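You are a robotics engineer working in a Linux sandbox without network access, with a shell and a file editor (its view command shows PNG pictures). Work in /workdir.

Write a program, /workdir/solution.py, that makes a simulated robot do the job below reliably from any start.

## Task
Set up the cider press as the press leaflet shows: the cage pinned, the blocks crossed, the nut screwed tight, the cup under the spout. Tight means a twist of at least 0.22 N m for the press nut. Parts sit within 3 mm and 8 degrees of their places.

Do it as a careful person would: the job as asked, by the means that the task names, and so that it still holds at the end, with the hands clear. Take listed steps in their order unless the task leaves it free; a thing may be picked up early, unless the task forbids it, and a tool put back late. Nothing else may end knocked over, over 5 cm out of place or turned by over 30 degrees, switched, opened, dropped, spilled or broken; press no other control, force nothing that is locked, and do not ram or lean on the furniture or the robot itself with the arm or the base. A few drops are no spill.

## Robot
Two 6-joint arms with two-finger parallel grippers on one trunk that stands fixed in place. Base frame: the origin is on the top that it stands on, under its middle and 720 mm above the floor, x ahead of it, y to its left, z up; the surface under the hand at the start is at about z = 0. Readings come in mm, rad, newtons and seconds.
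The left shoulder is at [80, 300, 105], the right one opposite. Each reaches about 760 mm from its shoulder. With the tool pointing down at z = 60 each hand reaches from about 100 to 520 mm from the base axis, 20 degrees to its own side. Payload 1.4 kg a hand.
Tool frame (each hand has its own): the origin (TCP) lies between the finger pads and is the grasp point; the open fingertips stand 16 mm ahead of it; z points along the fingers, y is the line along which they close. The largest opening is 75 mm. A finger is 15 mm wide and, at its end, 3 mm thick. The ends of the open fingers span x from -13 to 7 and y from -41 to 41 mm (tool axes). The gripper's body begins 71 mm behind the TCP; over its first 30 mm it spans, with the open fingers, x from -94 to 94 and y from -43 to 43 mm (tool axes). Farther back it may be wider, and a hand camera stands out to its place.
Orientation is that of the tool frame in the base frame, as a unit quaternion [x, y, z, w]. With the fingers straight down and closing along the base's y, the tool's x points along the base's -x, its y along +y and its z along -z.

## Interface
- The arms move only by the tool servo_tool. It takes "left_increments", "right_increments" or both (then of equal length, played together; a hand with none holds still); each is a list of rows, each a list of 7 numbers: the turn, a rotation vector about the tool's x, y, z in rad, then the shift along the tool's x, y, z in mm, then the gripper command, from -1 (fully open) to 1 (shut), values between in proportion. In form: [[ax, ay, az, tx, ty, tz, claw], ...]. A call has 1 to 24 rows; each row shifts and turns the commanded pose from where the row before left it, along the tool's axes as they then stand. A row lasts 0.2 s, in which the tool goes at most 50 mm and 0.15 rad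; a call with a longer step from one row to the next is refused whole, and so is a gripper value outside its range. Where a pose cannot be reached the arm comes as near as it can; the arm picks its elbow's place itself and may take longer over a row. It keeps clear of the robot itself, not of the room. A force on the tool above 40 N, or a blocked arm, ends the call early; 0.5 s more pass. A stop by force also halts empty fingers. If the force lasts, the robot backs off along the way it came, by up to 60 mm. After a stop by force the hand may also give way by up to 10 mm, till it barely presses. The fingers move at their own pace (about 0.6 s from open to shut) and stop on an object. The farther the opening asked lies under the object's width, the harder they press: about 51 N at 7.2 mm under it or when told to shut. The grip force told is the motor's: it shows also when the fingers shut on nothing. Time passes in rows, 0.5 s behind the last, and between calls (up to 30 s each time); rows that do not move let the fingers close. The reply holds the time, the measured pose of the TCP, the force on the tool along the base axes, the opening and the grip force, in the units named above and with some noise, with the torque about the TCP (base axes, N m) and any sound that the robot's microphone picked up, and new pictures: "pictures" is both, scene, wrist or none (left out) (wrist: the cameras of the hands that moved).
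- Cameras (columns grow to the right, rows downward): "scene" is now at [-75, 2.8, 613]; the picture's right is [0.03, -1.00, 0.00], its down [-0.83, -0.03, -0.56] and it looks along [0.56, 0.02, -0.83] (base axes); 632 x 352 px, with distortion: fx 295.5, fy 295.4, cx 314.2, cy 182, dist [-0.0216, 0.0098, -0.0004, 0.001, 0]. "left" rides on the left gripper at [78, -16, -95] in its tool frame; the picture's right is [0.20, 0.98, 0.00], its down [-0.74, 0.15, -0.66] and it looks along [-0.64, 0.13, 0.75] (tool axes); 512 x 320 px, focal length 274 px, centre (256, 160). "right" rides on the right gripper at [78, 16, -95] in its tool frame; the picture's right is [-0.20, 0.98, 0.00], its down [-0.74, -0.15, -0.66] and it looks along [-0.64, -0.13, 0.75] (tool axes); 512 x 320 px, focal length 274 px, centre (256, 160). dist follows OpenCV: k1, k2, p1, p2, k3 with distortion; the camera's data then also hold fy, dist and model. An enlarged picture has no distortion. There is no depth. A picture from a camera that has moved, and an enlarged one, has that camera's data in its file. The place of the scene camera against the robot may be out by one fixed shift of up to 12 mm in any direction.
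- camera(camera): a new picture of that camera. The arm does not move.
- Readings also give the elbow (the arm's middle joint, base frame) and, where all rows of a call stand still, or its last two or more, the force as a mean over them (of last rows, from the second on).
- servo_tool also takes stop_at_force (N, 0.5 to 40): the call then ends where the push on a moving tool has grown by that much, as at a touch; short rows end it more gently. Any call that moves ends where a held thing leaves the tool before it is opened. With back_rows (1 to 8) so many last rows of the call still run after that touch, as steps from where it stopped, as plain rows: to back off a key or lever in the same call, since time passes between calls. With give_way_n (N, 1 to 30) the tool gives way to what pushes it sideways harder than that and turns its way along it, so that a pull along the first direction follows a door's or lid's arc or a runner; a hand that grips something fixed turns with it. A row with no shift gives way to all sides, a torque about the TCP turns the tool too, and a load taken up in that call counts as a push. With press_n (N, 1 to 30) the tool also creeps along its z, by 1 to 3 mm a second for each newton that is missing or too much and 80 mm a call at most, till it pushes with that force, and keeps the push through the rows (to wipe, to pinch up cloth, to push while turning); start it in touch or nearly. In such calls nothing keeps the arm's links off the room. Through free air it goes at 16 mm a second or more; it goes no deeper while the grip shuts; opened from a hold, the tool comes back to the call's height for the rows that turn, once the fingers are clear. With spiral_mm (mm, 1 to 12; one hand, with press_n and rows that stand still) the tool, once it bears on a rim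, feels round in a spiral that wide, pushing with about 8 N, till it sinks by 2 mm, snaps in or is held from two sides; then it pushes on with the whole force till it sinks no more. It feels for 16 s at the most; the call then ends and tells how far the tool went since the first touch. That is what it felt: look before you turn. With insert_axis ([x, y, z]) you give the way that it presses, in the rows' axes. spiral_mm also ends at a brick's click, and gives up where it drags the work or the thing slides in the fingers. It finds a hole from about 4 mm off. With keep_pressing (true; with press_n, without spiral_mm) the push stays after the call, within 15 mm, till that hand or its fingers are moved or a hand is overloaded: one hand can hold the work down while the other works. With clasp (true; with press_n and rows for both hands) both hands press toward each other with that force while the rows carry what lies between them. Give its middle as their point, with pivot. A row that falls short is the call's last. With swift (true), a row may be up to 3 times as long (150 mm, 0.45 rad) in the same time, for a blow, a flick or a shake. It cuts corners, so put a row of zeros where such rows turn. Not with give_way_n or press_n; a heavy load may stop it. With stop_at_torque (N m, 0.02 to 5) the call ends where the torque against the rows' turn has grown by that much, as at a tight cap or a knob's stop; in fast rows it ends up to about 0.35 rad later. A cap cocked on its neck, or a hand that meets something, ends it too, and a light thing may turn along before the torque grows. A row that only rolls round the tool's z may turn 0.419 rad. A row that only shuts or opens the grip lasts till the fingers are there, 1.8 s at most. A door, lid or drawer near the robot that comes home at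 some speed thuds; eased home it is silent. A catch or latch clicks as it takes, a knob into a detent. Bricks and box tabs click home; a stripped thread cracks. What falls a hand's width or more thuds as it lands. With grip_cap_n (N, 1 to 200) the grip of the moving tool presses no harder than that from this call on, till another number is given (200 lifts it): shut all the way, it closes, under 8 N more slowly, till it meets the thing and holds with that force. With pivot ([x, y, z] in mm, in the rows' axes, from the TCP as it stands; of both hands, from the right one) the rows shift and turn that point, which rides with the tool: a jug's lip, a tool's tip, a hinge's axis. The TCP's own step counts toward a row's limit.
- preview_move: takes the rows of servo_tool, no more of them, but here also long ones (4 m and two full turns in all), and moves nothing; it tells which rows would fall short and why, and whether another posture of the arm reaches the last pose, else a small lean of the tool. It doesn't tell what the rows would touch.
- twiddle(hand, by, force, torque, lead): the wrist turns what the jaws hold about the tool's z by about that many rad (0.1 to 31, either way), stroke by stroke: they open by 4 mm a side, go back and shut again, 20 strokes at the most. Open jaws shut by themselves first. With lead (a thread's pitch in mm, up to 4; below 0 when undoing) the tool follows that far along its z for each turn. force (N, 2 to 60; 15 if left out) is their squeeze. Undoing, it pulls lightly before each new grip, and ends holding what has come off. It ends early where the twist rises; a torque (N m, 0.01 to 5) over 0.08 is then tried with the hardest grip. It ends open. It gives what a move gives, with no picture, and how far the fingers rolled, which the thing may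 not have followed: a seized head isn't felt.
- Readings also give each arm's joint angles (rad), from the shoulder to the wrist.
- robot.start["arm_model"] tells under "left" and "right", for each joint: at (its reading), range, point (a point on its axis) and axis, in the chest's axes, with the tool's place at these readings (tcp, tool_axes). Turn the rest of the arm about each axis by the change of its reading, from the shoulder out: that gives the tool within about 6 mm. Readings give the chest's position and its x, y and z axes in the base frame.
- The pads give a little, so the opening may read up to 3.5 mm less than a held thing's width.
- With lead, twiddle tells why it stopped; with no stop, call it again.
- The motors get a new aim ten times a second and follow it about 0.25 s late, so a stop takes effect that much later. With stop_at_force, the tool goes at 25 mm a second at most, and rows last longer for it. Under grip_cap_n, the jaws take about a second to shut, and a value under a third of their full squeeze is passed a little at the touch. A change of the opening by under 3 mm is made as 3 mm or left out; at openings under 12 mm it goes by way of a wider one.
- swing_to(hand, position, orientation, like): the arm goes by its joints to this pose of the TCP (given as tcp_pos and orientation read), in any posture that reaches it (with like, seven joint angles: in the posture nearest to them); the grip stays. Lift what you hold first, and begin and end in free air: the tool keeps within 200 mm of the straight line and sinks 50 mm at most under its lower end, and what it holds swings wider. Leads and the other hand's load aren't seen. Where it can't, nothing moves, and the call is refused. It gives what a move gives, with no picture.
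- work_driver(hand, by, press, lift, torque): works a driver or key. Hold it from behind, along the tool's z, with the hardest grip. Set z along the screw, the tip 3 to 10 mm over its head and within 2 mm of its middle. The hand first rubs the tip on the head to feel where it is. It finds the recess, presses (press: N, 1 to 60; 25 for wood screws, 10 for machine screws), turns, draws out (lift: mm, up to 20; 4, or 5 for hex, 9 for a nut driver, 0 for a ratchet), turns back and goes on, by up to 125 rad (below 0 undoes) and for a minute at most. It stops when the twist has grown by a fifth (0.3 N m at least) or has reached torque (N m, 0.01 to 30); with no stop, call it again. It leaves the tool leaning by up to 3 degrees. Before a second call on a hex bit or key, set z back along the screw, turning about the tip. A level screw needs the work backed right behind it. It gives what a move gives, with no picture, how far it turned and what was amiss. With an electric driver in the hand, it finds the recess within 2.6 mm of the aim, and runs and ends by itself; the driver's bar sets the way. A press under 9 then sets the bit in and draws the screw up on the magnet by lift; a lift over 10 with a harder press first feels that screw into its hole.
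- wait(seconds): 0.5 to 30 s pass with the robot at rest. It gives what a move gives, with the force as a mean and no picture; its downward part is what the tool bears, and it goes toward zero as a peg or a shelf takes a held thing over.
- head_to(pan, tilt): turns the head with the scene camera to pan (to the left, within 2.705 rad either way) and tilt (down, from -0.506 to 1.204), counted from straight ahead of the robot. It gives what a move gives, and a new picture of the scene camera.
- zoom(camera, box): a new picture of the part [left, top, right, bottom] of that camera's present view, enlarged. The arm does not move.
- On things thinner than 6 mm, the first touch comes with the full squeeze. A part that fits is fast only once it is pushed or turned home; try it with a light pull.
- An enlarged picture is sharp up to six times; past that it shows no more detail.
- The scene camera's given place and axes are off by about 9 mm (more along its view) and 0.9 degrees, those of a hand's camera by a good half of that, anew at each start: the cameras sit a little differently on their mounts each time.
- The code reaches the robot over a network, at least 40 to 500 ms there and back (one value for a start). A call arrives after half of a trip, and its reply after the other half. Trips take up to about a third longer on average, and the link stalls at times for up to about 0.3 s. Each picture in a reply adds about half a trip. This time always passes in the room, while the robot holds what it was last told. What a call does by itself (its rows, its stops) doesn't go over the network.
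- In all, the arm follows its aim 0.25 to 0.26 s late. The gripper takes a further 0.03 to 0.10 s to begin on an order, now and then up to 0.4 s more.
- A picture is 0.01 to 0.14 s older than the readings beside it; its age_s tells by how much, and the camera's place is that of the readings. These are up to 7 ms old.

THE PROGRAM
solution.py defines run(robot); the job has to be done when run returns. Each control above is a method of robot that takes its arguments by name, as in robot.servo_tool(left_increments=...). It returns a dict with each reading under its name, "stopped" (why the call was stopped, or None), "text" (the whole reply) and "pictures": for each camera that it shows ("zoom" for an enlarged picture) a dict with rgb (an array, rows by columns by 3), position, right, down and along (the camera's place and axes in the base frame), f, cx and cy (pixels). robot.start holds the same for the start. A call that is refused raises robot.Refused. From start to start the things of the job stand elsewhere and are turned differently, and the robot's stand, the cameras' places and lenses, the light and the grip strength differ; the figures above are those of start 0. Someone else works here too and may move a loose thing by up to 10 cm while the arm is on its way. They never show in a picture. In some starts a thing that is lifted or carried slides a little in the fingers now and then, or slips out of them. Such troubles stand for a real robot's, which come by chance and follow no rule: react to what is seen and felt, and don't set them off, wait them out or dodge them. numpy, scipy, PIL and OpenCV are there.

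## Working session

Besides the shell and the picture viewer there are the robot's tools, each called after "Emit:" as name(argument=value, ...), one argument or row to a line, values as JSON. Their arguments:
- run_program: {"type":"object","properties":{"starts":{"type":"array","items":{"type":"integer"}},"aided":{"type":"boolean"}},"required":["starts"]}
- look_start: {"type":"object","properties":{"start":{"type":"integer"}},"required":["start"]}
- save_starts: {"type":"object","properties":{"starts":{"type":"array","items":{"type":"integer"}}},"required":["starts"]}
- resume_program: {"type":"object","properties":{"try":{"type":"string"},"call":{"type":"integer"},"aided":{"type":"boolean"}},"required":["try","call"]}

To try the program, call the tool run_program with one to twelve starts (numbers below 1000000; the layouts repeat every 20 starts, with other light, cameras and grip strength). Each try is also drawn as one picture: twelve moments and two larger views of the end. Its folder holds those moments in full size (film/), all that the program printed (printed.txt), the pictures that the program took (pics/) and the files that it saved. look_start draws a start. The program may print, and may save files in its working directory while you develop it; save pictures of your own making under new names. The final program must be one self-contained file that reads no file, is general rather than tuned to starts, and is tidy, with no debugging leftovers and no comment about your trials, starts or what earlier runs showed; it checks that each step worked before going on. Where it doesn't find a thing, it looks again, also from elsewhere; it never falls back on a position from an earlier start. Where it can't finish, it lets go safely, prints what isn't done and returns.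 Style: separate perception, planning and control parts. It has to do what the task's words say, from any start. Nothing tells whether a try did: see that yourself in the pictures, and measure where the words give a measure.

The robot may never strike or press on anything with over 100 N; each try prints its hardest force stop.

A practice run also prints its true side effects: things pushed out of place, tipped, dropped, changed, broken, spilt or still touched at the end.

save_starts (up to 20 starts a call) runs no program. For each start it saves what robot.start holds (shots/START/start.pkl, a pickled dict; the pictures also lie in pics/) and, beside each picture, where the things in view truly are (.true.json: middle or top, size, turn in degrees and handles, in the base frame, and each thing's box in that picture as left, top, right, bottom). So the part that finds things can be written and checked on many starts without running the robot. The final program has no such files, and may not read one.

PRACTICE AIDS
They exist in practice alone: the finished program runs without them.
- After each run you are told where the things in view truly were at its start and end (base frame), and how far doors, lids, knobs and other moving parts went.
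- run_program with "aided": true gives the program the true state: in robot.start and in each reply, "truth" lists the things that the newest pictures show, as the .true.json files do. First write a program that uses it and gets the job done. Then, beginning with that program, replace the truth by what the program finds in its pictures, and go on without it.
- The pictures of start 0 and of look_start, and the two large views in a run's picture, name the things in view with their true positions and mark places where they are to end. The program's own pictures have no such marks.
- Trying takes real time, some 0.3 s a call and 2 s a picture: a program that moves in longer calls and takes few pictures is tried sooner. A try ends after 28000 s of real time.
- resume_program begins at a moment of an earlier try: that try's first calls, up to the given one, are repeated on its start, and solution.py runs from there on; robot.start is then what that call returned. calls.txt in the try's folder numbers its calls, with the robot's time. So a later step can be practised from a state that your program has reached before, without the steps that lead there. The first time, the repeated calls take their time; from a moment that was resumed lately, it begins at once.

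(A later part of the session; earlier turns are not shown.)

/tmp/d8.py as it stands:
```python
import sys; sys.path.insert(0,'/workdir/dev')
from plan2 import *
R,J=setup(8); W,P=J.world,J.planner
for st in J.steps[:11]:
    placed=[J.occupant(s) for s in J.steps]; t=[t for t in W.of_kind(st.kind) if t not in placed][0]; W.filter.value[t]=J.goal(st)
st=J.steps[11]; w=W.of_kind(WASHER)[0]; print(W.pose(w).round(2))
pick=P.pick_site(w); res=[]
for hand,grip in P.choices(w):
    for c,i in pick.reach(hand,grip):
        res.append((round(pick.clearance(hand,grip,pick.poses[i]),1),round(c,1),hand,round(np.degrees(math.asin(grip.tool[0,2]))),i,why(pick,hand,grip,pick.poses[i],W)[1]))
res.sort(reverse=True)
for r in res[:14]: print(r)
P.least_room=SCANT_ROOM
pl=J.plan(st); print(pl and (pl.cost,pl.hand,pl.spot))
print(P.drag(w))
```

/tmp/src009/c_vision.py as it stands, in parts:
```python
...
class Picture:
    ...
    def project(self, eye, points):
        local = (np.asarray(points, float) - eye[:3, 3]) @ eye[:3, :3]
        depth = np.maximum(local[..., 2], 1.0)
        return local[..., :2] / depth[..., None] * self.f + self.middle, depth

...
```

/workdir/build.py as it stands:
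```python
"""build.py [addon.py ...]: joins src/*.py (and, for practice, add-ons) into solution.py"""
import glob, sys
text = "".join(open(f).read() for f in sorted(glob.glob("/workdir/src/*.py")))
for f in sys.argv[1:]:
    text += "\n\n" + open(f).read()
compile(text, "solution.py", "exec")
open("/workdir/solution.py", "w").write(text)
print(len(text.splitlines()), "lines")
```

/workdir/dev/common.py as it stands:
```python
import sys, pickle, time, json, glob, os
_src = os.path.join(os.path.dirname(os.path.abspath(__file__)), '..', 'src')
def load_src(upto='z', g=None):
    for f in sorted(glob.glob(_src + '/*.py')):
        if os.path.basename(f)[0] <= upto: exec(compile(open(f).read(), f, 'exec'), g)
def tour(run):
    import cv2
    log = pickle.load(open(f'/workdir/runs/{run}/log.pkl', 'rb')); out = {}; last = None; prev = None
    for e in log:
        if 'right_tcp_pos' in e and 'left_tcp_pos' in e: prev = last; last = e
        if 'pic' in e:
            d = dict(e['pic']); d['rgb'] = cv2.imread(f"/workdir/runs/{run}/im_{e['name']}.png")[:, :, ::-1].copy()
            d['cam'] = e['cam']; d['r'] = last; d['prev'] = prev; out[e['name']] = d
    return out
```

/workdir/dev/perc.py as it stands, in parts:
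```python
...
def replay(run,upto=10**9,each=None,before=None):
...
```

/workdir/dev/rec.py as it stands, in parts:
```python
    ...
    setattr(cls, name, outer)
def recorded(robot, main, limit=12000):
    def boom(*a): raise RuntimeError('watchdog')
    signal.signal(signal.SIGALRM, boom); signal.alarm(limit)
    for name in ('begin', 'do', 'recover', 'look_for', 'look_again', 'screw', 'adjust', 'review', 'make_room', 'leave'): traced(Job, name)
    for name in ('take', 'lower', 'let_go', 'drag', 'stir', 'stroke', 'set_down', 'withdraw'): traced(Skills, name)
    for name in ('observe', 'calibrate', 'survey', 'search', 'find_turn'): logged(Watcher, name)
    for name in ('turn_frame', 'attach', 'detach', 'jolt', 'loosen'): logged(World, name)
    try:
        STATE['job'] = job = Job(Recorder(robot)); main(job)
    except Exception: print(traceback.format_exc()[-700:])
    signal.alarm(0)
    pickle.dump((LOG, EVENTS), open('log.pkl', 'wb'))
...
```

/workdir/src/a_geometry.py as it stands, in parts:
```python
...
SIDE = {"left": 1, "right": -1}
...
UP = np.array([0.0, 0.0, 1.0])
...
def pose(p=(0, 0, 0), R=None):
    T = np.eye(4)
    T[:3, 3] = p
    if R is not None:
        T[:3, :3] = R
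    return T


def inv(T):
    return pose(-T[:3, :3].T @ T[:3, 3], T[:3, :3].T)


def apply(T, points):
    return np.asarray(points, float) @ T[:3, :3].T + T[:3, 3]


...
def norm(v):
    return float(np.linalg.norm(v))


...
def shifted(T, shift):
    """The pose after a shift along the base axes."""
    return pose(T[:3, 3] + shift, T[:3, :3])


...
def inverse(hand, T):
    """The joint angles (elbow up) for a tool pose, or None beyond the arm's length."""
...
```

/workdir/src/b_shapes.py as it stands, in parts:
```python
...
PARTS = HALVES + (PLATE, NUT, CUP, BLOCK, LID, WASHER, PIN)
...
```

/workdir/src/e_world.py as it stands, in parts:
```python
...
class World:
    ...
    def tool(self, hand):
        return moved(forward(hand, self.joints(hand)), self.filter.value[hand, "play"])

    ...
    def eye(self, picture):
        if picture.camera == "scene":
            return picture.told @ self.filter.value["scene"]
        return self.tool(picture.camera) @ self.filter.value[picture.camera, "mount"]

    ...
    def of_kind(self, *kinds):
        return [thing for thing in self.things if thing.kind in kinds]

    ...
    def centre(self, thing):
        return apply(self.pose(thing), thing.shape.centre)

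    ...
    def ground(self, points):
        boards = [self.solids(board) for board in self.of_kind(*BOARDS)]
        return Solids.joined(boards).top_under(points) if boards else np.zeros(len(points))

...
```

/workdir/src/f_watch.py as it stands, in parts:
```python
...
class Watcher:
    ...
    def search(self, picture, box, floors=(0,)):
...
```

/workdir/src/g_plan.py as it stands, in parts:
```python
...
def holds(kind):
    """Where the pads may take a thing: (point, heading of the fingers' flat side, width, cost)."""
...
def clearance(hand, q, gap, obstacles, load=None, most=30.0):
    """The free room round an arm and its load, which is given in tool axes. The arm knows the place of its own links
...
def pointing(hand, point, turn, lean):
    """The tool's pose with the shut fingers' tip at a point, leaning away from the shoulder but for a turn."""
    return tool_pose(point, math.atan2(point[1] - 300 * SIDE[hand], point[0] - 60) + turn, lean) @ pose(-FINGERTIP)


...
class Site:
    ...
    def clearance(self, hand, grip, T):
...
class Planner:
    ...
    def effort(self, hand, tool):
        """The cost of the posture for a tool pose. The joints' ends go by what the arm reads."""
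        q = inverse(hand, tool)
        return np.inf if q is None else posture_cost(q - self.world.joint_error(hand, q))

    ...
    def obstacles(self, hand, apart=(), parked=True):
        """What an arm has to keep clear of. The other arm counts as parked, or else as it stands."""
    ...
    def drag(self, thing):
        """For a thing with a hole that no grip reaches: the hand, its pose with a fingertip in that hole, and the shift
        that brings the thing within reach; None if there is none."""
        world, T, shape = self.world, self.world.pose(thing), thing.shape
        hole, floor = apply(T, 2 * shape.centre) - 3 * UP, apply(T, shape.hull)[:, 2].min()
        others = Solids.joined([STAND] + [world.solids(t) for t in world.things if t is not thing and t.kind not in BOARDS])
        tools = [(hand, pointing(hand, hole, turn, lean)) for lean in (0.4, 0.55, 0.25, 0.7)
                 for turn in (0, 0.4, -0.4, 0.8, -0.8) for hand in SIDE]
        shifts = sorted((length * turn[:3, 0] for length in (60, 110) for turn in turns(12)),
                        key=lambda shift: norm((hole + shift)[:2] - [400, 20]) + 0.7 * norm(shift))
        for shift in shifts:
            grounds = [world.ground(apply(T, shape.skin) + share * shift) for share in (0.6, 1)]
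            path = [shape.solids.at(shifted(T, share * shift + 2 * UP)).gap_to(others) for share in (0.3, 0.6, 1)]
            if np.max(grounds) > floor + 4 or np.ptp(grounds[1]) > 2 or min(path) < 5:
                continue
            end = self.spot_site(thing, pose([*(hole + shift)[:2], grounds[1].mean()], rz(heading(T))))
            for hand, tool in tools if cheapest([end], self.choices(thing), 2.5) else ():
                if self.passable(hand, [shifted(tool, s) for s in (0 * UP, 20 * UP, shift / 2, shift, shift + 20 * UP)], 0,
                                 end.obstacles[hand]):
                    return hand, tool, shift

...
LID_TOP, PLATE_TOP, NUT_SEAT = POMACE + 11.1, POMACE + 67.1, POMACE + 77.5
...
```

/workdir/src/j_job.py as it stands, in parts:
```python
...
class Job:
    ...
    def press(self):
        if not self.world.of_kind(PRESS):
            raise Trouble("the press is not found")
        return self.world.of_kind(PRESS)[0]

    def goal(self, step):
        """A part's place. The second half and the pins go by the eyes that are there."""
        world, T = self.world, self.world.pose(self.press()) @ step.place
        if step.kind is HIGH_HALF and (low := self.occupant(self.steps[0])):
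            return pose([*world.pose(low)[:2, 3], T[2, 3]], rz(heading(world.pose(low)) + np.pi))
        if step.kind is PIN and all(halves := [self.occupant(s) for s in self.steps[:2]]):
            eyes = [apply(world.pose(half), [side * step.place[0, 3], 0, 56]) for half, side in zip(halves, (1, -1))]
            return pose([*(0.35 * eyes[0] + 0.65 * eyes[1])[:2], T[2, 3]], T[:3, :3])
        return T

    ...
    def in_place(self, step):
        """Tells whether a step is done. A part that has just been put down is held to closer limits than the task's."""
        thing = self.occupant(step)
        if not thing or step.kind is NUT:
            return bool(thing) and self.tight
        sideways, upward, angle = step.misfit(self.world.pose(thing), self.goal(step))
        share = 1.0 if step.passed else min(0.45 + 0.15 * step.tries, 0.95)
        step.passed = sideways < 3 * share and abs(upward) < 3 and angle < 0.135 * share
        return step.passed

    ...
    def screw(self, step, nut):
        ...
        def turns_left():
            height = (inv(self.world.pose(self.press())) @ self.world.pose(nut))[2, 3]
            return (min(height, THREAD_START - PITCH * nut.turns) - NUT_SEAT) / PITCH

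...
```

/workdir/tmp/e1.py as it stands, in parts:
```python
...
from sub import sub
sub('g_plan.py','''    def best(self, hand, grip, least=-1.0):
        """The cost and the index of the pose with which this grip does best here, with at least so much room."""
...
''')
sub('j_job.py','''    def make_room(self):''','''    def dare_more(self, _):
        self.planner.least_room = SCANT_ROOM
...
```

```bash
cd /workdir; export OMP_NUM_THREADS=1 OPENBLAS_NUM_THREADS=1; python3 - <<'E'
import sys; sys.path.insert(0,'/workdir/dev'); from sub import sub
sub('g_plan.py','hole, floor = apply(T, 2 * shape.centre) - 3 * UP, apply(T, shape.hull)[:, 2].min()','hole, floor = apply(T, 2 * shape.centre) - 3 * UP, np.quantile(world.ground(apply(T, shape.skin)), 0.7)')
sub('g_plan.py','for lean in (0.4, 0.55, 0.25, 0.7)\n','for lean in (0.4, 0.55, 0.25, 0.7, -0.3)\n')
E
cat >> /tmp/d8.py <<'E'
T=W.pose(w); hole=apply(T,2*w.shape.centre)-3*UP; print(hole, np.quantile(W.ground(apply(T,w.shape.skin)),[.3,.5,.7,.9]))
for hand in SIDE:
  for lean in (-0.45,-0.3,-0.15,0,0.4,0.55,0.7,0.85):
    t=pointing(hand,hole,0,lean); q=inverse(hand,t)
    print(hand,lean,[round(P.effort(hand,shifted(t,z*UP)),1) for z in (0,20)], q is not None and [round(clearance(hand,inverse(hand,shifted(t,z*UP)),0,P.obstacles(hand,[w])),1) for z in (0,20)])
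E
python3 /tmp/d8.py | tail -19
```

```text
       [ -0.52,   0.  ,  -0.85,  29.61],
       [  0.  ,   0.  ,   0.  ,   1.  ]]), array([ 95.26, -55.  ,   0.  ]))
[175.96 271.83  15.29] [ 0.    0.   10.02 10.02]
left -0.45 [np.float64(0.0), np.float64(0.0)] [np.float64(5.5), np.float64(25.5)]
left -0.3 [np.float64(0.0), np.float64(0.0)] [np.float64(2.2), np.float64(5.0)]
left -0.15 [np.float64(0.0), np.float64(0.0)] [np.float64(-11.6), np.float64(-6.1)]
left 0 [np.float64(0.0), np.float64(0.0)] [np.float64(-23.9), np.float64(-19.3)]
left 0.4 [np.float64(0.0), np.float64(0.0)] [np.float64(-52.0), np.float64(-52.0)]
left 0.55 [np.float64(0.0), np.float64(0.0)] [np.float64(-57.0), np.float64(-48.5)]
left 0.7 [np.float64(0.4), np.float64(0.1)] [np.float64(-57.0), np.float64(-57.0)]
left 0.85 [inf, inf] [np.float64(-57.0), np.float64(-57.0)]
right -0.45 [inf, inf] False
right -0.3 [inf, inf] False
right -0.15 [inf, inf] False
right 0 [inf, inf] False
right 0.4 [inf, inf] False
right 0.55 [np.float64(0.3), np.float64(0.7)] [np.float64(4.0), np.float64(4.0)]
right 0.7 [np.float64(0.0), np.float64(0.0)] [np.float64(-10.6), np.float64(4.0)]
right 0.85 [np.float64(0.0), np.float64(0.0)] [np.float64(-25.8), np.float64(-12.6)]
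```

```bash
cd /workdir; export OMP_NUM_THREADS=1 OPENBLAS_NUM_THREADS=1; python3 - <<'E'
import sys; sys.path.insert(0,'/workdir/dev'); from sub import sub
sub('j_job.py','''            return bool(thing) and self.tight
''','''            return bool(thing) and self.tight and abs(self.height(thing) - NUT_SEAT) < 3
''')
sub('j_job.py','''    def goal(self, step):''','''    def height(self, thing):
        return (inv(self.world.pose(self.press())) @ self.world.pose(thing))[2, 3]

    def goal(self, step):''')
sub('j_job.py','''            height = (inv(self.world.pose(self.press())) @ self.world.pose(nut))[2, 3]
            return (min(height, THREAD''','''            return (min(self.height(nut), THREAD''')
E
cat dev/surv.py; cat src/d_search.py | sed -n 1,190p; grep -n "Kind(" -B1 -A2 src/b_shapes.py | tail -40
```

```text
import sys; sys.path.insert(0,'/workdir/dev')
from common import *
load_src('f', globals())
from dims import truth_things, KINDS as TK
np.set_printoptions(precision=1, suppress=True, linewidth=170)
NAME={'low-eyed cage half':LOW_HALF,'high-eyed cage half':HIGH_HALF,'locking pin':PIN,'half-moon lid':LID,'pressing block':BLOCK,'thrust plate':PLATE,'thrust washer':WASHER,'tasting cup':CUP,'press nut':NUT}
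CENTRE={k:np.array(TK[n][1],float) for n,k in NAME.items()}
class R: pass
def errors(W,truth):
    out=[]
    for t in truth:
        if t['name'] in NAME and W.of_kind(NAME[t['name']]):
            k=NAME[t['name']]; th=min(W.of_kind(k),key=lambda x:norm(apply(W.pose(x),CENTRE[k])-t['centre']))
            out.append((k.name,apply(W.pose(th),CENTRE[k])-t['centre'],np.degrees(tilt(W.pose(th)))-t['tilt']))
    return out
if __name__=='__main__':
  for sid in map(int,sys.argv[1:]):
    t=tour(f'007_start{sid}'); r=R(); r.start=pickle.load(open(f'/workdir/shots/{sid}/start.pkl','rb'))
    W=World(r.start); V=Watcher(r,W); W.take(t['s']['r'])
    V.table_picture=lambda: merged_picture([t['s']]+[t['m%d'%i] for i in range(6)])
    t0=time.time(); V.survey(); print('--',sid,'%.1fs'%(time.time()-t0),'missing',[k.name for k in V.missing()],'unseen',len(V.unseen))
    def rep():
        E=errors(W,truth_things(sid)); D=np.array([e[1] for e in E]); A=np.array([[*W.centre(min(W.things,key=lambda x:0))[:0],1] for e in E]); m=np.median(D,0)
        print('   bias',m,'press',W.pose(W.of_kind(PRESS)[0])[:3,3],'bb',[(W.pose(b)[:2,3]-m[:2],round(np.degrees(heading(W.pose(b))))) for b in W.of_kind(BLOCK_BOARD)],[t['centre'][:2] for t in truth_things(sid) if t['name']=='block board'],' '.join('%s%s/%.0f'%(n[:4],d-m,a) for n,d,a in E if abs((d-m)[2])>3 or abs(a)>4))
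    from det0 import draw; P=V.table_picture(); cv2.imwrite('/workdir/tmp/a%d.png'%sid,draw(P,W.eye(P),[(x.shape,W.pose(x)) for x in W.things])[int(P.height*0.12):int(P.height*0.72),int(P.width*0.12):int(P.width*0.88)])
    rep(); pickle.dump([(th.kind.name,W.pose(th)) for th in W.things],open(f'/workdir/tmp/lay{sid}.pkl','wb'))
    for i in range(0):
        for h in SIDE:
            e=t[h[0]+str(i)]; W.take(e['r']); P=Picture(e,h); W.arm_at(h,P.told@inv(W.told_mount[h]),W.q[h]); t0=time.time()
            V.calibrate(P); sh=V.observe(P); print('   ',h[0],i,'%.2fs'%(time.time()-t0),[x.kind.name[:4] for x in sh],'lost',[x.kind.name for x in W.things if x.lost],'doubt %.1f'%W.doubt(h)) if i in(0,3) or any(x.lost for x in W.things) else 0



# ======================================================================================
# Perception: searching the table for a shape
# ======================================================================================

TEMPLATE_POINTS, EDGE_LEVELS = 42, 6


@functools.lru_cache(None)
def template(shape, direction):
    """Points on the edges that show from a direction, about the shape's centre, and the edges' directions."""
    toward = unit(direction)
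    eye_at = shape.centre + 700 * toward
    shown, outline = shown_edges(shape, eye_at)
    along = (shape.b - shape.a)[shown]
    lengths = np.linalg.norm(np.cross(along, toward), axis=1) * (shape.weight * np.where(outline, 1, 0.6))[shown]
    k, share = spread_over(lengths, lengths.sum() / 160)
    points = shape.a[shown[k]] + share[:, None] * along[k]
    seen = np.nonzero(~shape.solids.hide(points, eye_at, -0.6))[0]
    chosen = seen[np.linspace(0, len(seen) - 1, TEMPLATE_POINTS).astype(int)]
    return points[chosen] - shape.centre, along[k[chosen]]


class TopView:
    """A picture's edges, laid on level planes over a box of a floor; arrays are indexed by x, then y."""

    def __init__(self, picture, eye, box, cell, contrast, floor):
        self.picture, self.eye, self.cell, self.box, self.floor = picture, eye, cell, np.array(box, float), floor
        self.eye_at = eye[:3, 3] - floor * UP
        self.cells = ((self.box[1] - self.box[0]) / cell).astype(int) + 1
        self.rim = 52 if cell < 4 else 40
        corner, size = self.box[0] - self.rim * cell, self.cells + 2 * self.rim
        heights = np.arange(0, min(45 * cell, 0.55 * self.eye_at[2]) + cell, cell)
        spots = corner + cell * np.arange(size.max())[:, None]
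        spots = [self.eye_at[:2] + (spots - self.eye_at[:2]) * self.eye_at[2] / (self.eye_at[2] - z) for z in heights]
        ends = np.array([s[n, [0, 1]] for s in (spots[0], spots[-1]) for n in (0, size - 1)])
        origin, fine = np.maximum(ends.min(0), corner - 200), cell / 2
        self.size = tuple(((np.minimum(ends.max(0), corner + size * cell + 200) - origin) / fine).astype(int)[::-1])
        self.index = [[np.round((s[:size[a], a] - origin[a]) / fine).astype(int) for a in (0, 1)] for s in spots]
        lens = np.array([[picture.f, 0, picture.middle[0]], [0, picture.f, picture.middle[1]], [0, 0, 1]])
        self.to_picture = lens @ eye[:3, :3].T @ np.column_stack([[0, fine, 0], [fine, 0, 0], [*origin, 0] - self.eye_at])
        blur = 0.3 * fine * picture.f / norm([*self.box.mean(0), 0] - self.eye_at)
        flat = self.flattened(cv2.GaussianBlur(picture.channels, (0, 0), blur), cv2.BORDER_REPLICATE)
        maps = [np.clip(m * EDGE_LEVELS / 0.85 + 1.2, 0, EDGE_LEVELS).astype(np.uint8) for m in edge_maps(flat, 2, contrast)]
        self.layers = np.array([[m.take(i, 0, mode="clip").take(k, 1, mode="clip") for m in maps] for i, k in self.index])

    def flattened(self, image, border):
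        return cv2.warpPerspective(image, self.to_picture, self.size, borderMode=border,
                                   flags=cv2.WARP_INVERSE_MAP | cv2.INTER_LINEAR)

    def erase(self, solids):
        """Lets what these solids cover in the picture count neither for nor against a shape."""
        free = np.ones((self.picture.height, self.picture.width), np.uint8)
        for pixels, depth in zip(*self.picture.project(self.eye, solids.corners)):
            if depth.min() > 20:
                outline = cv2.convexHull(pixels.astype(np.int32))
                cv2.fillConvexPoly(free, outline, 0)
                cv2.polylines(free, [outline], True, 0, 5)
        free = self.flattened(free, cv2.BORDER_CONSTANT)
        for layer, (i, k) in zip(self.layers, self.index):
            keep = free.take(i, 0, mode="clip").take(k, 1, mode="clip")
            layer *= keep
            layer += 2 - 2 * keep

    def search(self, shape, turns, count):
        """The likeliest few poses of a shape that touches the floor in one of these orientations."""
        heights = [-((shape.hull - shape.centre) @ R[2]).min() for R in turns]
        tiles = np.ceil(self.cells * self.cell / max(0.42 * self.eye_at[2], 100)).astype(int)
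        cuts = [np.linspace(0, cells, n + 1).astype(int) for cells, n in zip(self.cells, tiles)]
        found = []
        for (i0, i1), (k0, k1) in itertools.product(*(zip(c, c[1:]) for c in cuts)):
            windows = np.lib.stride_tricks.sliding_window_view(self.layers, (i1 - i0, k1 - k0), (2, 3))
            middle = self.box[0] + self.cell * np.array([i0 + i1, k0 + k1]) / 2
            for R, z in zip(turns, heights):
                toward = unit(self.eye_at - [*middle, z])
                points, along = (v @ R.T for v in template(shape, tuple(np.round(4 * toward @ R))))
                along = along[:, :2] - along[:, 2:] * toward[:2] / toward[2]
                i, k = np.round(points[:, :2] / self.cell).astype(int).clip(-self.rim, self.rim).T + self.rim
                layer = np.round((points[:, 2] + z) / self.cell).astype(int).clip(0, len(windows) - 1)
                score = windows[layer, sectors(along * [1, -1]), i + i0, k + k0].sum(0, dtype=np.uint8)
                for value, k, i in peaks(score, 1 if len(turns) > 3 else 3, 4):
                    found.append((value, np.array([*(self.box[0] + self.cell * np.array([i + i0, k + k0])), z]), R))
        poses = []
        for _, centre, R in sorted(found, key=lambda f: -f[0])[:60 * count]:
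            T = pose(centre + self.floor * UP - R @ shape.centre, R)
            moves = [np.linalg.norm(apply(T - other, shape.hull), axis=1).max() for other in poses]
            if min(moves, default=np.inf) > 0.17 * shape.radius + 8 and sum(m < shape.radius for m in moves) < 3:
                poses.append(T)
            if len(poses) == count:
                break
        return poses


@functools.lru_cache(None)
def orientations(kind, tilted):
    """The ways that a thing of this kind may stand: level, or tilted by a board's edge."""
    fineness = kind.cell * (3.2 if tilted else 2.2) / kind.shape.levers[2]
    count = math.ceil(2 * np.pi / kind.folds / fineness) if kind.folds else 1
    yaws = [rz(2 * np.pi * n / count / max(kind.folds, 1)) for n in range(count)]
    if not tilted:
        return [R for R in yaws if kind is not LEAFLET or R[0, 0] > 0.5]
    rings = round(kind.lean / max(0.14, 5 / kind.shape.radius))
    return [rot(kind.lean * ring / (rings + 0.3) * rz(a)[0]) @ R for ring in range(1, rings + 1)
            for a in np.arange(6 * ring) * np.pi / (3 * ring) for R in yaws]


@functools.lru_cache(None)
def fallen_orientations(kind):
    """The ways that a thing of this kind may lie after a fall."""
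    count = math.ceil(2 * np.pi * kind.shape.radius / (2.6 * kind.cell))
    leans = [np.eye(3)] + [rot(0.22 * rz(a)[0]) for a in np.arange(4) * np.pi / 2]
    return [rz(2 * np.pi * n / count) @ lean @ facing_down(down) for down in kind.falls for lean in leans for n in range(count)]


def variances(shift, turn):
    return np.diag(np.concatenate([np.broadcast_to(shift, 3), np.broadcast_to(turn, 3)]) ** 2.0)


def about(centre, cov):
    """The covariance of a pose's twist, from that of a twist about a point of it."""
    A = adjoint(pose(centre))
    return A @ cov @ A.T


def sighting_cov(shape, T, eye, across, along, turn):
    """A covariance that is wide along the line of sight."""
    ray = unit(apply(inv(T), eye[:3, 3]) - shape.centre)
    cov = variances(across, turn)
    cov[:3, :3] += along ** 2 * np.outer(ray, ray)
    return about(shape.centre, cov)


class Finder:
    """Searches one picture for things that lie within a box, on floors at these heights."""

    def __init__(self, picture, eye, box, blockers, floors=(0,)):
        self.picture, self.eye, self.box, self.floors = picture, eye, box, floors
        self.blockers, self.views = list(blockers), {}

    def view(self, kind, floor):
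        key = (kind.cell, kind.contrast, floor)
        if key not in self.views:
            self.views[key] = TopView(self.picture, self.eye, self.box, *key)
            self.views[key].erase(Solids.joined([solids for solids, _ in self.blockers]))
        return self.views[key]

    def explain(self, solids):
        self.blockers.append((solids, -0.3))
        for view in self.views.values():
            view.erase(solids)

    def fit(self, kind, T):
        """The fit near a pose, with its evidence: the match, lowered where little shows or the colour is wrong."""
        turn = 0.02 + 3.5 / kind.shape.radius if kind in PARTS else [0.01, 0.01, 0.03]
        cov = sighting_cov(kind.shape, T, self.eye, 3 if kind in PARTS else 5, 12, turn)
        fit = Fit(kind.shape, T, self.picture, self.eye, cov, self.blockers, shifts=False)
        fit.evidence = fit.score * min(1.0, 0.5 + 0.75 * fit.seen * min(1.0, fit.samples.framed + 0.3))
        if fit.match and kind.colour and not kind.colour(*fit.samples.tint(self.picture)):
            fit.evidence *= 0.7
        if kind.lean:
            fit.evidence -= min(0.07 * (tilt(fit.pose) / kind.lean) ** 2, 0.08)
        return fit

    def mark(self, kind, T):
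        return mark_shows(kind, T, self.picture, self.eye, self.blockers)

    def best(self, kind, known, tilted, fallen):
        """The best fit of a kind, apart from those at the known places."""
        fit = self.best_of(kind, known, orientations(kind, False))
        if tilted and kind.lean and fit.evidence < 0.68:
            fit = max(fit, self.best_of(kind, known, orientations(kind, True)), key=lambda f: f.evidence)
        fits = [fit]
        if fallen and kind.falls:
            fits.append(self.best_of(kind, known, fallen_orientations(kind)))
        elif kind in BOARDS:
            fits += [self.fit(kind, fit.pose @ pose(R=rz(n * np.pi / 2))) for n in (1, 2, 3)]
        elif kind is PRESS:
            turned = [fit.pose @ pose(R=rz(a)) for a in np.radians(np.arange(0, 360, 2))]
            fits = [self.fit(kind, max(turned, key=lambda T: self.mark(kind, T)))]
        return max(fits, key=lambda f: f.evidence)

    def best_of(self, kind, known, turns):
        count = 14 if kind in BOARDS or len(turns) > 300 else 7
        fits = [self.fit(kind, T) for floor in self.floors for T in self.view(kind, floor).search(kind.shape, turns, count)]
        for fit, place in itertools.product(fits, known):
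            centre = apply(fit.pose, kind.shape.centre)
            if norm(np.cross(unit(centre - self.eye[:3, 3]), place - centre)) < 14:
                fit.evidence = 0.0
        return max(fits, key=lambda f: f.evidence)
416-HALF_FALLS = ((0, 1, 0), (0, -1, -0.1), (0, 0, 1))
417:PRESS = Kind("press", press_shape(), mark=spout_shape(Shape()))
418:LEAFLET = Kind("leaflet", leaflet_shape(), colour=lambda b, r, y: b - r - y > 0.3, cell=6.0, contrast=0.25)
419:LOW_HALF = Kind("low-eyed half", half_shape(*LOW_EYE), 1.8, lean=0.3, falls=HALF_FALLS, mark=eyes_shape(Shape(), *LOW_EYE))
420:HIGH_HALF = Kind("high-eyed half", half_shape(*HIGH_EYE), 1.8, lean=0.3, falls=HALF_FALLS, mark=eyes_shape(Shape(), *HIGH_EYE))
421:PIN = Kind("pin", pin_shape(), folds=0, count=2, falls=[(1, 0, -0.1)], colour=lambda b, r, y: math.hypot(r, y) > 0.15)
422:LID = Kind("lid", lid_shape(), count=2, lean=0.2, falls=[(0, -0.6, 0.8)])
423:BLOCK = Kind("block", block_shape(), folds=2, count=4, lean=0.26, falls=[(1, 0, 0)], colour=lambda b, r, y: abs(r) > 0.08)
424:PLATE = Kind("plate", plate_shape(), 3.8, folds=2, lean=0.3, colour=lambda b, r, y: r > 0.3)
425:WASHER = Kind("washer", washer_shape(), folds=0, lean=0.65, falls=[(1, 0, 0)], colour=lambda b, r, y: math.hypot(r, y) > 0.15)
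426:NUT = Kind("nut", nut_shape(), 1.7, folds=2, lean=0.5, falls=[(0, 1, 0), (0, 0, 1)], colour=lambda b, r, y: b < -0.25)
427:CUP = Kind("cup", cup_shape(), folds=0, lean=0.45, falls=[(1, 0, -0.05), (0, 0, 1)])
428:CAGE_BOARD = Kind("cage board", cage_board_shape())
429:BLOCK_BOARD = Kind("block board", block_board_shape())
430-HALVES, BOARDS = (HIGH_HALF, LOW_HALF), (CAGE_BOARD, BLOCK_BOARD)
431-PARTS = HALVES + (PLATE, NUT, CUP, BLOCK, LID, WASHER, PIN)
```

```bash
cd /workdir; export OMP_NUM_THREADS=1 OPENBLAS_NUM_THREADS=1; (timeout 550 python3 dev/surv.py 0 1 4 6 7 8 2>&1 | cut -c1-260 > tmp/s1.txt) & (timeout 550 python3 dev/surv.py 9 10 11 12 13 14 2>&1 | cut -c1-260 > tmp/s2.txt); wait; cat tmp/s1.txt tmp/s2.txt
```

```text
-- 0 8.8s missing [] unseen 142
   bias [ 7.5 -0.7 -0.4] press [ 248.4 -104.9    0.1] bb [(array([ 283.9, -371.1]), 2)] [] low-[2.  1.6 3.5]/-0
-- 1 12.9s missing [] unseen 141
   bias [-7.1 13.3 -0.3] press [ 284.2 -143.     0.1] bb [(array([ 342.1, -433.4]), 4)] [] bloc[-0.3  0.2  4.2]/-4 bloc[ 2.9 -3.7 -3.1]/0 bloc[ 3.  -3.4 -3.4]/0 bloc[ 3.7 -3.2 -3.3]/0 nut[ 3.9  0.4 -3.2]/1
-- 4 11.4s missing [] unseen 152
   bias [18.4 -0.6 -0.6] press [ 309.9 -155.7    0.1] bb [(array([ 334.5, -419.3]), -1)] [[339.0, -420.0]] bloc[ 0.7 -3.3 -3.5]/1 bloc[ 2.2 -2.7 -3.6]/0 bloc[ 2.7 -2.2 -3.6]/0 nut[ 3.9 -3.5 -3.3]/2
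-- 6 10.9s missing [] unseen 149
   bias [-5.4 -8.2 -0.3] press [ 285.9 -113.2    0.1] bb [(array([ 344.7, -389.2]), -2)] [[348.0, -389.0]] bloc[ 1.2 -2.8 -3.6]/0 bloc[ 2.4 -3.1 -4.5]/0 nut[ 3.1 -5.4 -4.6]/3
-- 7 9.8s missing ['block'] unseen 135
   bias [-13.1  13.7  -0.6] press [ 277.6 -141.1    0.1] bb [(array([ 353. , -404.8]), 0)] [[356.0, -406.0]] bloc[ 80.6 122.8   8. ]/12 bloc[ 0.1 -1.9 -3.6]/0 bloc[ 0.7 -2.  -3.6]/0
-- 8 8.2s missing [] unseen 148
   bias [ 7.2  1.9 -0.4] press [ 298.9 -153.     0.1] bb [(array([ 326.8, -430.5]), -1)] [] bloc[-0.1  1.1  1.6]/-86 bloc[-0.7 -2.8 -3.6]/0 bloc[ 0.1 -3.3 -3.6]/0 wash[4.7 0.7 3.1]/2
-- 9 6.8s missing ['block board'] unseen 148
   bias [ 6.3 -1.9 -1.8] press [ 294.9 -156.1    0. ] bb [] [[356.0, -406.0]] lid[ 1.2 -5.5 -8. ]/0 bloc[ 0.7 -3.6 -7.3]/0 bloc[ 1.4 -3.6 -7.2]/0 plat[ 1.5 -3.7 -6.7]/0 nut[ 2.6 -6.3 -8.3]/0
-- 10 7.0s missing [] unseen 156
   bias [ 3.9  0.6 -0.5] press [ 296.8 -155.3    0.1] bb [(array([ 357.7, -405.2]), 1)] [[356.0, -406.0]] bloc[-0.3  0.1  2.8]/5 bloc[ 4.6 -2.8 -3.2]/0 bloc[ 5.2 -2.3 -3.8]/0 bloc[ 6.4 -2.1 -4.5]/0 nut[ 8.8 -2.2 -3.8]/2
-- 11 9.1s missing [] unseen 158
   bias [ -3.2 -12.6  -0.1] press [ 287.6 -118.     0.1] bb [(array([ 351.7, -356. ]), 0)] [[356.0, -356.0]] bloc[1.  1.2 2.3]/-70 bloc[-0.2 -2.5 -3.5]/0 bloc[ 0.2 -2.9 -3.5]/0
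-- 12 12.9s missing [] unseen 145
   bias [-14.2 -12.9  -0.2] press [ 276.9 -167.8    0.1] bb [(array([ 350.5, -408.9]), 0)] [[353.0, -409.0]] bloc[ 0.7 -2.3 -3.2]/0 bloc[ 1.2 -3.2 -3.3]/0
-- 13 12.5s missing ['low-eyed half'] unseen 146
   bias [ 4.  17.1 -0.7] press [ 295.7 -137.5    0.1] bb [(array([ 334.4, -414.1]), 0)] [[336.0, -415.0]] bloc[ 2.2 -2.5 -3.6]/0
-- 14 12.2s missing [] unseen 142
   bias [  4.5 -12.8  -0.9] press [ 297.6 -166.6    0.1] bb [(array([ 334.3, -419.8]), 0)] [[340.0, -421.0]] plat[-0.1 -3.8  3.3]/1 nut[-2.5 -3.8 -0.7]/4
```

```bash
cd /workdir; export OMP_NUM_THREADS=1 OPENBLAS_NUM_THREADS=1; cat dev/perc.py; cat dev/replay.py; cat dev/show.py
```

```text
"""perc.py RUN from to [show calls..]: replays a try's perception with the present source and compares it with the truth.
   LOGGED=1: draws the logged estimate instead (fast)"""
from show import *
from replay import Replay
import cv2
def overlay(W,P,sc=2,things=None,eye=None,most=130):
    im=cv2.resize(P.rgb[:,:,::-1],None,fx=sc,fy=sc,interpolation=cv2.INTER_CUBIC); im=np.clip((im/255.)**0.6*280,0,255).astype('u1')
    if not most: return im
    th=things or [(t.shape,W.pose(t)) for t in W.things if not t.lost]; eye=W.eye(P) if eye is None else eye
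    rb=Watcher.robot_blockers(type('o',(),{'world':W}),P) if W else []
    if W and P.camera!='scene': th.append((fingers_shape(W.gap[P.camera]),W.tool(P.camera)))
    for k,(sh,T) in enumerate(th):
        own=isinstance(sh,Group)
        s=Samples(sh,T,P,eye,[(o.solids.at(X),-0.3) for o,X in th if X is not T]+([] if own else rb),most=most)
        for p in s.pixels: cv2.circle(im,tuple(np.round((p+0.5)*sc*4-2).astype(int)),4,(255,255,0) if own else (0,255,0),-1,cv2.LINE_AA,2)
    return im
def montage(ims,cols,out='/workdir/tmp/m.png'):
    H=max(i.shape[0] for i in ims);Wd=max(i.shape[1] for i in ims)
    ims=[cv2.copyMakeBorder(i,0,H-i.shape[0],0,Wd-i.shape[1],0) for i in ims]
    while len(ims)%cols: ims.append(np.zeros_like(ims[0]))
    if os.path.exists(out): os.remove(out)
    cv2.imwrite(out,np.vstack([np.hstack(ims[i:i+cols]) for i in range(0,len(ims),cols)]))
def replay(run,upto=10**9,each=None,before=None):
    R=Replay(run); OPS={}
    for e in R.EV:
        if 'op' in e: OPS.setdefault(e['call'],[]).append(e)
    W=World(R.start); V=Watcher(R,W); S=type('S',(),{})(); S.W,S.V,S.R,S.P=W,V,R,None
    def match(rec):
        n,T,h=rec[:3]; c=apply(T,BY[n].shape.centre); ts=[t for t in W.things if t.kind.name==n and t.hand==h]
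        t=min(ts,key=lambda t:norm(W.centre(t)-c),default=None)
        return t if t and norm(W.centre(t)-c)<45 else None
    def unpack(x,M):
        if isinstance(x,dict) and 'thing' in x: return None if x['thing'] is None else M[x['thing']]
        if isinstance(x,dict) and 'picture' in x: return S.P
        if isinstance(x,list): return [y for y in (unpack(y,M) for y in x) if y is not None]
        return tuple(unpack(y,M) for y in x) if isinstance(x,tuple) else x
    zooms=[]; V.table_picture=lambda: merged_picture(zooms[-7:]); last=[]
    for i,(n,kw,r) in enumerate(R.LOG):
        if i>upto: break
        if 'refused' in r: continue
        if i and 'clock' in r: W.take(r)
        S.i,S.reply=i,r
        if n in('camera','zoom','head_to'):
            c,d=list(R.reply(i)['pictures'].items())[0]
            if n=='head_to': V.scene=d
            elif n=='zoom': zooms=zooms[-7:]+[d]; S.P=Picture(d,'scene')
            else: S.P=Picture(d,c); W.take_picture(S.P)
        for o in OPS.get(i,[]):
            M=[match(rec) for rec in o['before']]
            if len(o['before'])<len(last):
                for rec in last:
                    if not any(b[0]==rec[0] and norm((b[1]-rec[1])[:3,3])<1 for b in o['before']) and match(rec) and match(rec) not in M: W.things.remove(match(rec))
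            last=o['after']; V.fallen={BY[k] for k in o['fallen']}
            for t,rec in zip(M,o['before']):
                if t: t.fitted,t.turns=rec[4:6]
            args=unpack(o['args'],M); S.focus=args[1] if o['op']=='observe' and len(args)>1 else []
            if args and args[0] is None: print(i,'no thing for',o['op']); continue
            if o['op'] in('turn_frame','attach'):
                t=args[0]; T=o['before'][M.index(t)][1]
                W.turn_frame(t,min(turns(t.kind.folds or 360),key=lambda s:-np.trace(inv(W.pose(t)@s)@T)))
            if before: before(S,o)
            S.shown=getattr(V if hasattr(V,o['op']) else W,o['op'])(*args,**o['kw'])
            if each: each(S,o)
        if each and i not in OPS and n in('camera','zoom'): S.focus=[]; each(S,{'op':'picture'})
    return S
def errors(S,ts):
    out=[]
    for t in ts:
        if t.kind.name not in CENTRE: continue
        T=S.W.pose(t); c=apply(T,CENTRE[t.kind.name]); tr=true_of(S.reply.get('truth',[]),t.kind.name,c)
        if tr: out.append('%s%s%s%s %s t%.0f/%d'%(t.kind.name[:4],'*'*bool(t.hand),'' if t in S.shown else '?','L'*bool(t.lost),v(c-tr['centre'],1),np.degrees(tilt(T)),tr['tilt']))
    return ' | '.join(out)
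if __name__=='__main__':
    run=sys.argv[1]; a,b=map(int,sys.argv[2:4]); show=list(map(int,sys.argv[4:])); ims=[]
    def each(S,o):
        if a<=S.i and o['op']=='observe': print(S.i,S.P.camera[0],errors(S,S.focus or S.shown),'doubt %.1f %.1f'%tuple(S.W.doubt(h) for h in SIDE))
        if S.i in show and o['op'] in('observe','picture','survey','search'):
            ims.append(overlay(S.W,S.P,float(os.environ.get('SC',1.25)),most=int(os.environ.get('MOST',130)))); cv2.putText(ims[-1],str(S.i),(3,16),0,0.6,(0,255,255),2)
    replay(run,b,each)
    if ims: montage(ims,int(os.environ.get('COLS',2)))
"""Replays a recorded try offline: Replay(run) is a robot that gives the recorded replies."""
import sys; sys.path.insert(0,'/workdir/dev')
from common import *
import cv2
class Ended(Exception): pass
def pic_files(run):
    LOG,EV=pickle.load(open(f'/workdir/runs/{run}/log.pkl','rb')); files=sorted(glob.glob(f'/workdir/runs/{run}/pics/*.png'),key=lambda f:int(os.path.basename(f).split('_')[0])); out={}; k=0
    for i,(n,kw,r) in enumerate(LOG):
        P=r.get('pictures',{})
        for f in files[k:k+len(P)]:
            c=os.path.basename(f)[:-4].split('_')[1]; assert c in P,(i,f); out[i,c]=f
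        k+=len(P)
    return LOG,EV,out
class Replay:
    class Refused(Exception): pass
    def __init__(s,run,upto=10**9):
        s.LOG,s.EV,s.files=pic_files(run); s.i=0; s.upto=upto; s.start=s.reply(0)
    def reply(s,i):
        r=dict(s.LOG[i][2]); r['pictures']={c:{**p,'rgb':cv2.imread(s.files[i,c])[:,:,::-1].copy()} for c,p in r.get('pictures',{}).items()}; r.setdefault('text',''); return r
    def __getattr__(s,name):
        def call(**kw):
            if s.i+1>=min(len(s.LOG),s.upto+1) or s.LOG[s.i+1][0]!=name: raise Ended((s.i,name))
            s.i+=1
            if 'refused' in s.LOG[s.i][2]: raise s.Refused(s.LOG[s.i][2]['refused'])
            return s.reply(s.i)
        return call
if __name__=='__main__':
    # replay.py RUN cols scale calls...: montage with the estimate (after that picture) drawn in
    load_src('z',globals()); import numpy as np
    run=sys.argv[1]; R=Replay(run); cols=int(sys.argv[2]); sc=float(sys.argv[3]); BY={k.name:k for k in KINDS}; ims=[]
    W=World(R.start)
    for i in map(int,sys.argv[4:]):
        r=R.reply(i); c,d=list(r['pictures'].items())[0]; P=Picture(d,'scene' if c=='zoom' else c)
        e=[e for e in R.EV if e['call']==i and e['tag']=='<observe' and 'eye' in e]
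        im=cv2.resize(P.rgb[:,:,::-1],None,fx=sc,fy=sc,interpolation=cv2.INTER_CUBIC); im=np.clip((im/255.)**0.7*270,0,255).astype('u1')
        if e:
            th=[(BY[n].shape,T) for n,T,h,l in e[0]['things'] if not l]
            for sh,T in th:
                s=Samples(sh,T,P,e[0]['eye'],[(o.solids.at(X),-0.3) for o,X in th if X is not T],most=250)
                for p in s.pixels: cv2.circle(im,tuple(np.round((p+0.5)*sc*4-2).astype(int)),3,(0,255,0),-1,cv2.LINE_AA,2)
        cv2.putText(im,str(i),(3,16),0,0.6,(0,255,255),2); ims.append(im)
    H=max(i.shape[0] for i in ims);Wd=max(i.shape[1] for i in ims)
    ims=[cv2.copyMakeBorder(i,0,H-i.shape[0],0,Wd-i.shape[1],0) for i in ims]
    while len(ims)%cols: ims.append(np.zeros_like(ims[0]))
    cv2.imwrite('/workdir/tmp/m.png',np.vstack([np.hstack(ims[i:i+cols]) for i in range(0,len(ims),cols)]))
"""show.py RUN [from to]: lists the calls and events of a recorded try"""
import sys; sys.path.insert(0,'/workdir/dev')
from common import *
load_src('z', globals())
from dims import KINDS as TK
np.set_printoptions(precision=1, suppress=True, linewidth=170)
TRUE={'low-eyed cage half':LOW_HALF,'high-eyed cage half':HIGH_HALF,'locking pin':PIN,'half-moon lid':LID,'pressing block':BLOCK,'thrust plate':PLATE,'thrust washer':WASHER,'tasting cup':CUP,'press nut':NUT,'cider press':PRESS}
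CENTRE={k.name:np.array(TK[n][1],float) for n,k in TRUE.items() if n in TK}
CENTRE.update({'press':np.array([-12.0,0,104.5]),'nut':np.array([0,0,13.]),'cup':np.array([0,0,19.]),'pin':np.array([0,0,35.]),'washer':np.array([0,0,5.]),'plate':np.array([0,0,6.]),'block':np.array([0,0,11.])})
BY={k.name:k for k in KINDS}; NAME={k.name:n for n,k in TRUE.items()}
def true_of(truth,kind,c):
    ts=[t for t in truth if t['name']==NAME.get(kind)]
    return min(ts,key=lambda t:norm(np.array(t['centre'])-c),default=None)
def load(run): return pickle.load(open(f'/workdir/runs/{run}/log.pkl','rb'))
def v(x,d=0): return '('+' '.join('%.*f'%(d,a) for a in x)+')'
def line(i,c):
    name,kw,r=c; s='%3d'%i+(' '+name[:6] if name!='servo_tool' else '')
    for h in SIDE:
        if h+'_increments' in kw and 'refused' not in r:
            R=np.array(kw[h+'_increments']); s+=' t%.0f %s n%d d%.1f %s F%s g%.1f'%(r['clock'],h[0],len(R),norm(R[:,3:6].sum(0)),v(r[h+'_tcp_pos'],1),v(r[h+'_ft_force']),r[h+'_finger_gap'])
            if os.environ.get('TQ'): s+=' M%s a%.3f'%(v(r[h+'_wrist_torque'],2),heading(read_pose(r,h)))
    s+=''.join(' %s=%s'%(k[:9],x) for k,x in kw.items() if 'incr' not in k and k not in('box','camera'))
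    if r.get('stopped'): s+=' STOP '+r['stopped'][:90]
    if 'refused' in r: s+=' REFUSED '+r['refused']
    if r.get('text'): s+=' '.join(l for l in r['text'].split('\n') if 'sound' in l or 'heard' in l)[:100]
    return s
def seen(e,r):
    out=[]
    if e['op']=='observe' and len(e['args'])>1 and len(e['args'][1])<8:
        for f in e['args'][1]:
            if f['thing'] is None: continue
            n,T,h,lost=e['after'][f['thing']][:4]; c=apply(T,CENTRE[n]); tr=true_of(r.get('truth',[]),n,c)
            out.append('%s%s%s%s %s'%(n[:4],'*'*bool(h),'' if f in e['result'] else '?','L'*bool(lost),v(c-tr['centre'],1)+(' t%.0f/%d'%(np.degrees(tilt(T)),tr['tilt']) if tr['tilt'] or tilt(T)>0.03 else '') if tr else '@'+v(c)))
    return ' '.join(out)
if __name__=='__main__':
    LOG,EV=load(sys.argv[1]); a,b=(int(x) for x in sys.argv[2:4]) if len(sys.argv)>3 else (0,-1)
    for i,c in enumerate(LOG):
        es=[e for e in EV if e['call']==i]
        if a<=i<=b: print(line(i,c),' '.join(seen(e,c[2]) for e in es if e['tag']=='op'))
        for e in es:
            if (e['tag'][0]=='!' and not any(o['tag'][0]=='!' for o in es[:es.index(e)]) or e['tag'][0]=='>' and (b>0 or e['tag'] not in('>let_go','>withdraw'))) and (b<0 or a<=i<=b):
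                print(('\n' if e['tag']=='>do' and b<0 else ' ')+'%d%s'%(i,e['tag']),e.get('label','').replace('the ','') if e['tag']!='>lower' else '',end='' if b<0 else '\n')
    print()
```

```bash
cd /workdir; export OMP_NUM_THREADS=1 OPENBLAS_NUM_THREADS=1; cat > dev/handsearch.py <<'E'
"""handsearch.py RUN upto: at each hand picture, forgets the loose parts in view and searches the picture for them"""
from perc import *
import copy
run=sys.argv[1]; n=[0]
def each(S,o):
    if o['op']=='observe' and S.P.camera!='scene' and S.W.tool(S.P.camera)[2,3]>60 and not any(t.hand for t in S.W.things) and n[0]<int(sys.argv[3]):
        W,V=S.W,S.V; eye=W.eye(S.P); ray=eye[:3,:3]@[0,0.2,1]; pt=eye[:3,3]-ray*eye[2,3]/ray[2]
        gone=[t for t in W.of_kind(*PARTS) if not t.fitted and abs(W.centre(t)-pt)[:2].max()<140 and S.P.holds(S.P.project(eye,W.centre(t)[None])[0],25)[0]]
        if not gone: return
        n[0]+=1; keep=(list(W.things),copy.copy(W.filter.value),copy.copy(W.filter.slot),W.filter.cov.copy()); was={t:W.centre(t) for t in gone}
        W.things=[t for t in W.things if t not in gone]; old=list(W.things); t0=time.time()
        V.search(S.P,(pt[:2]-150,pt[:2]+150)); new=[t for t in W.things if t not in old]
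        print(S.i,S.P.camera[0],'h%.0f'%eye[2,3],'%.1fs'%(time.time()-t0),'gone',[t.kind.name[:4] for t in gone],'found',['%s %.0f'%(t.kind.name[:4],min([norm(W.centre(t)-c) for g,c in was.items() if g.kind is t.kind],default=-1)) for t in new])
        W.things,W.filter.value,W.filter.slot,W.filter.cov=keep
replay(run,int(sys.argv[2]),each)
E
cd dev; (timeout 500 python3 handsearch.py 009_start2 260 9 2>&1 | tail -14 > ../tmp/s1.txt) & (timeout 500 python3 handsearch.py 009_start10 260 9 2>&1 | tail -14 > ../tmp/s2.txt); wait; cat ../tmp/s1.txt ../tmp/s2.txt
```

```text
127 l h222 0.6s gone ['cup'] found ['cup 23']
77 l h230 0.2s gone ['wash'] found ['wash 3']
195 r h143 0.4s gone ['nut'] found ['nut 2']
238 r h192 0.2s gone ['nut'] found ['nut 2']
249 r h213 2.1s gone ['bloc', 'bloc', 'bloc', 'lid', 'lid'] found ['bloc 5', 'lid 1', 'lid 0']
251 r h174 0.4s gone ['lid'] found ['lid 1']
```

```bash
cd /workdir; sed -i 's/limit=12000/limit=6300/' dev/rec.py; python3 build.py dev/rec.py; python3 -m pyflakes solution.py 2>&1 | head; python3 -c "import solution"; cp -r src /tmp/src010
```

```text
2772 lines
python3.13: No module named pyflakes
```

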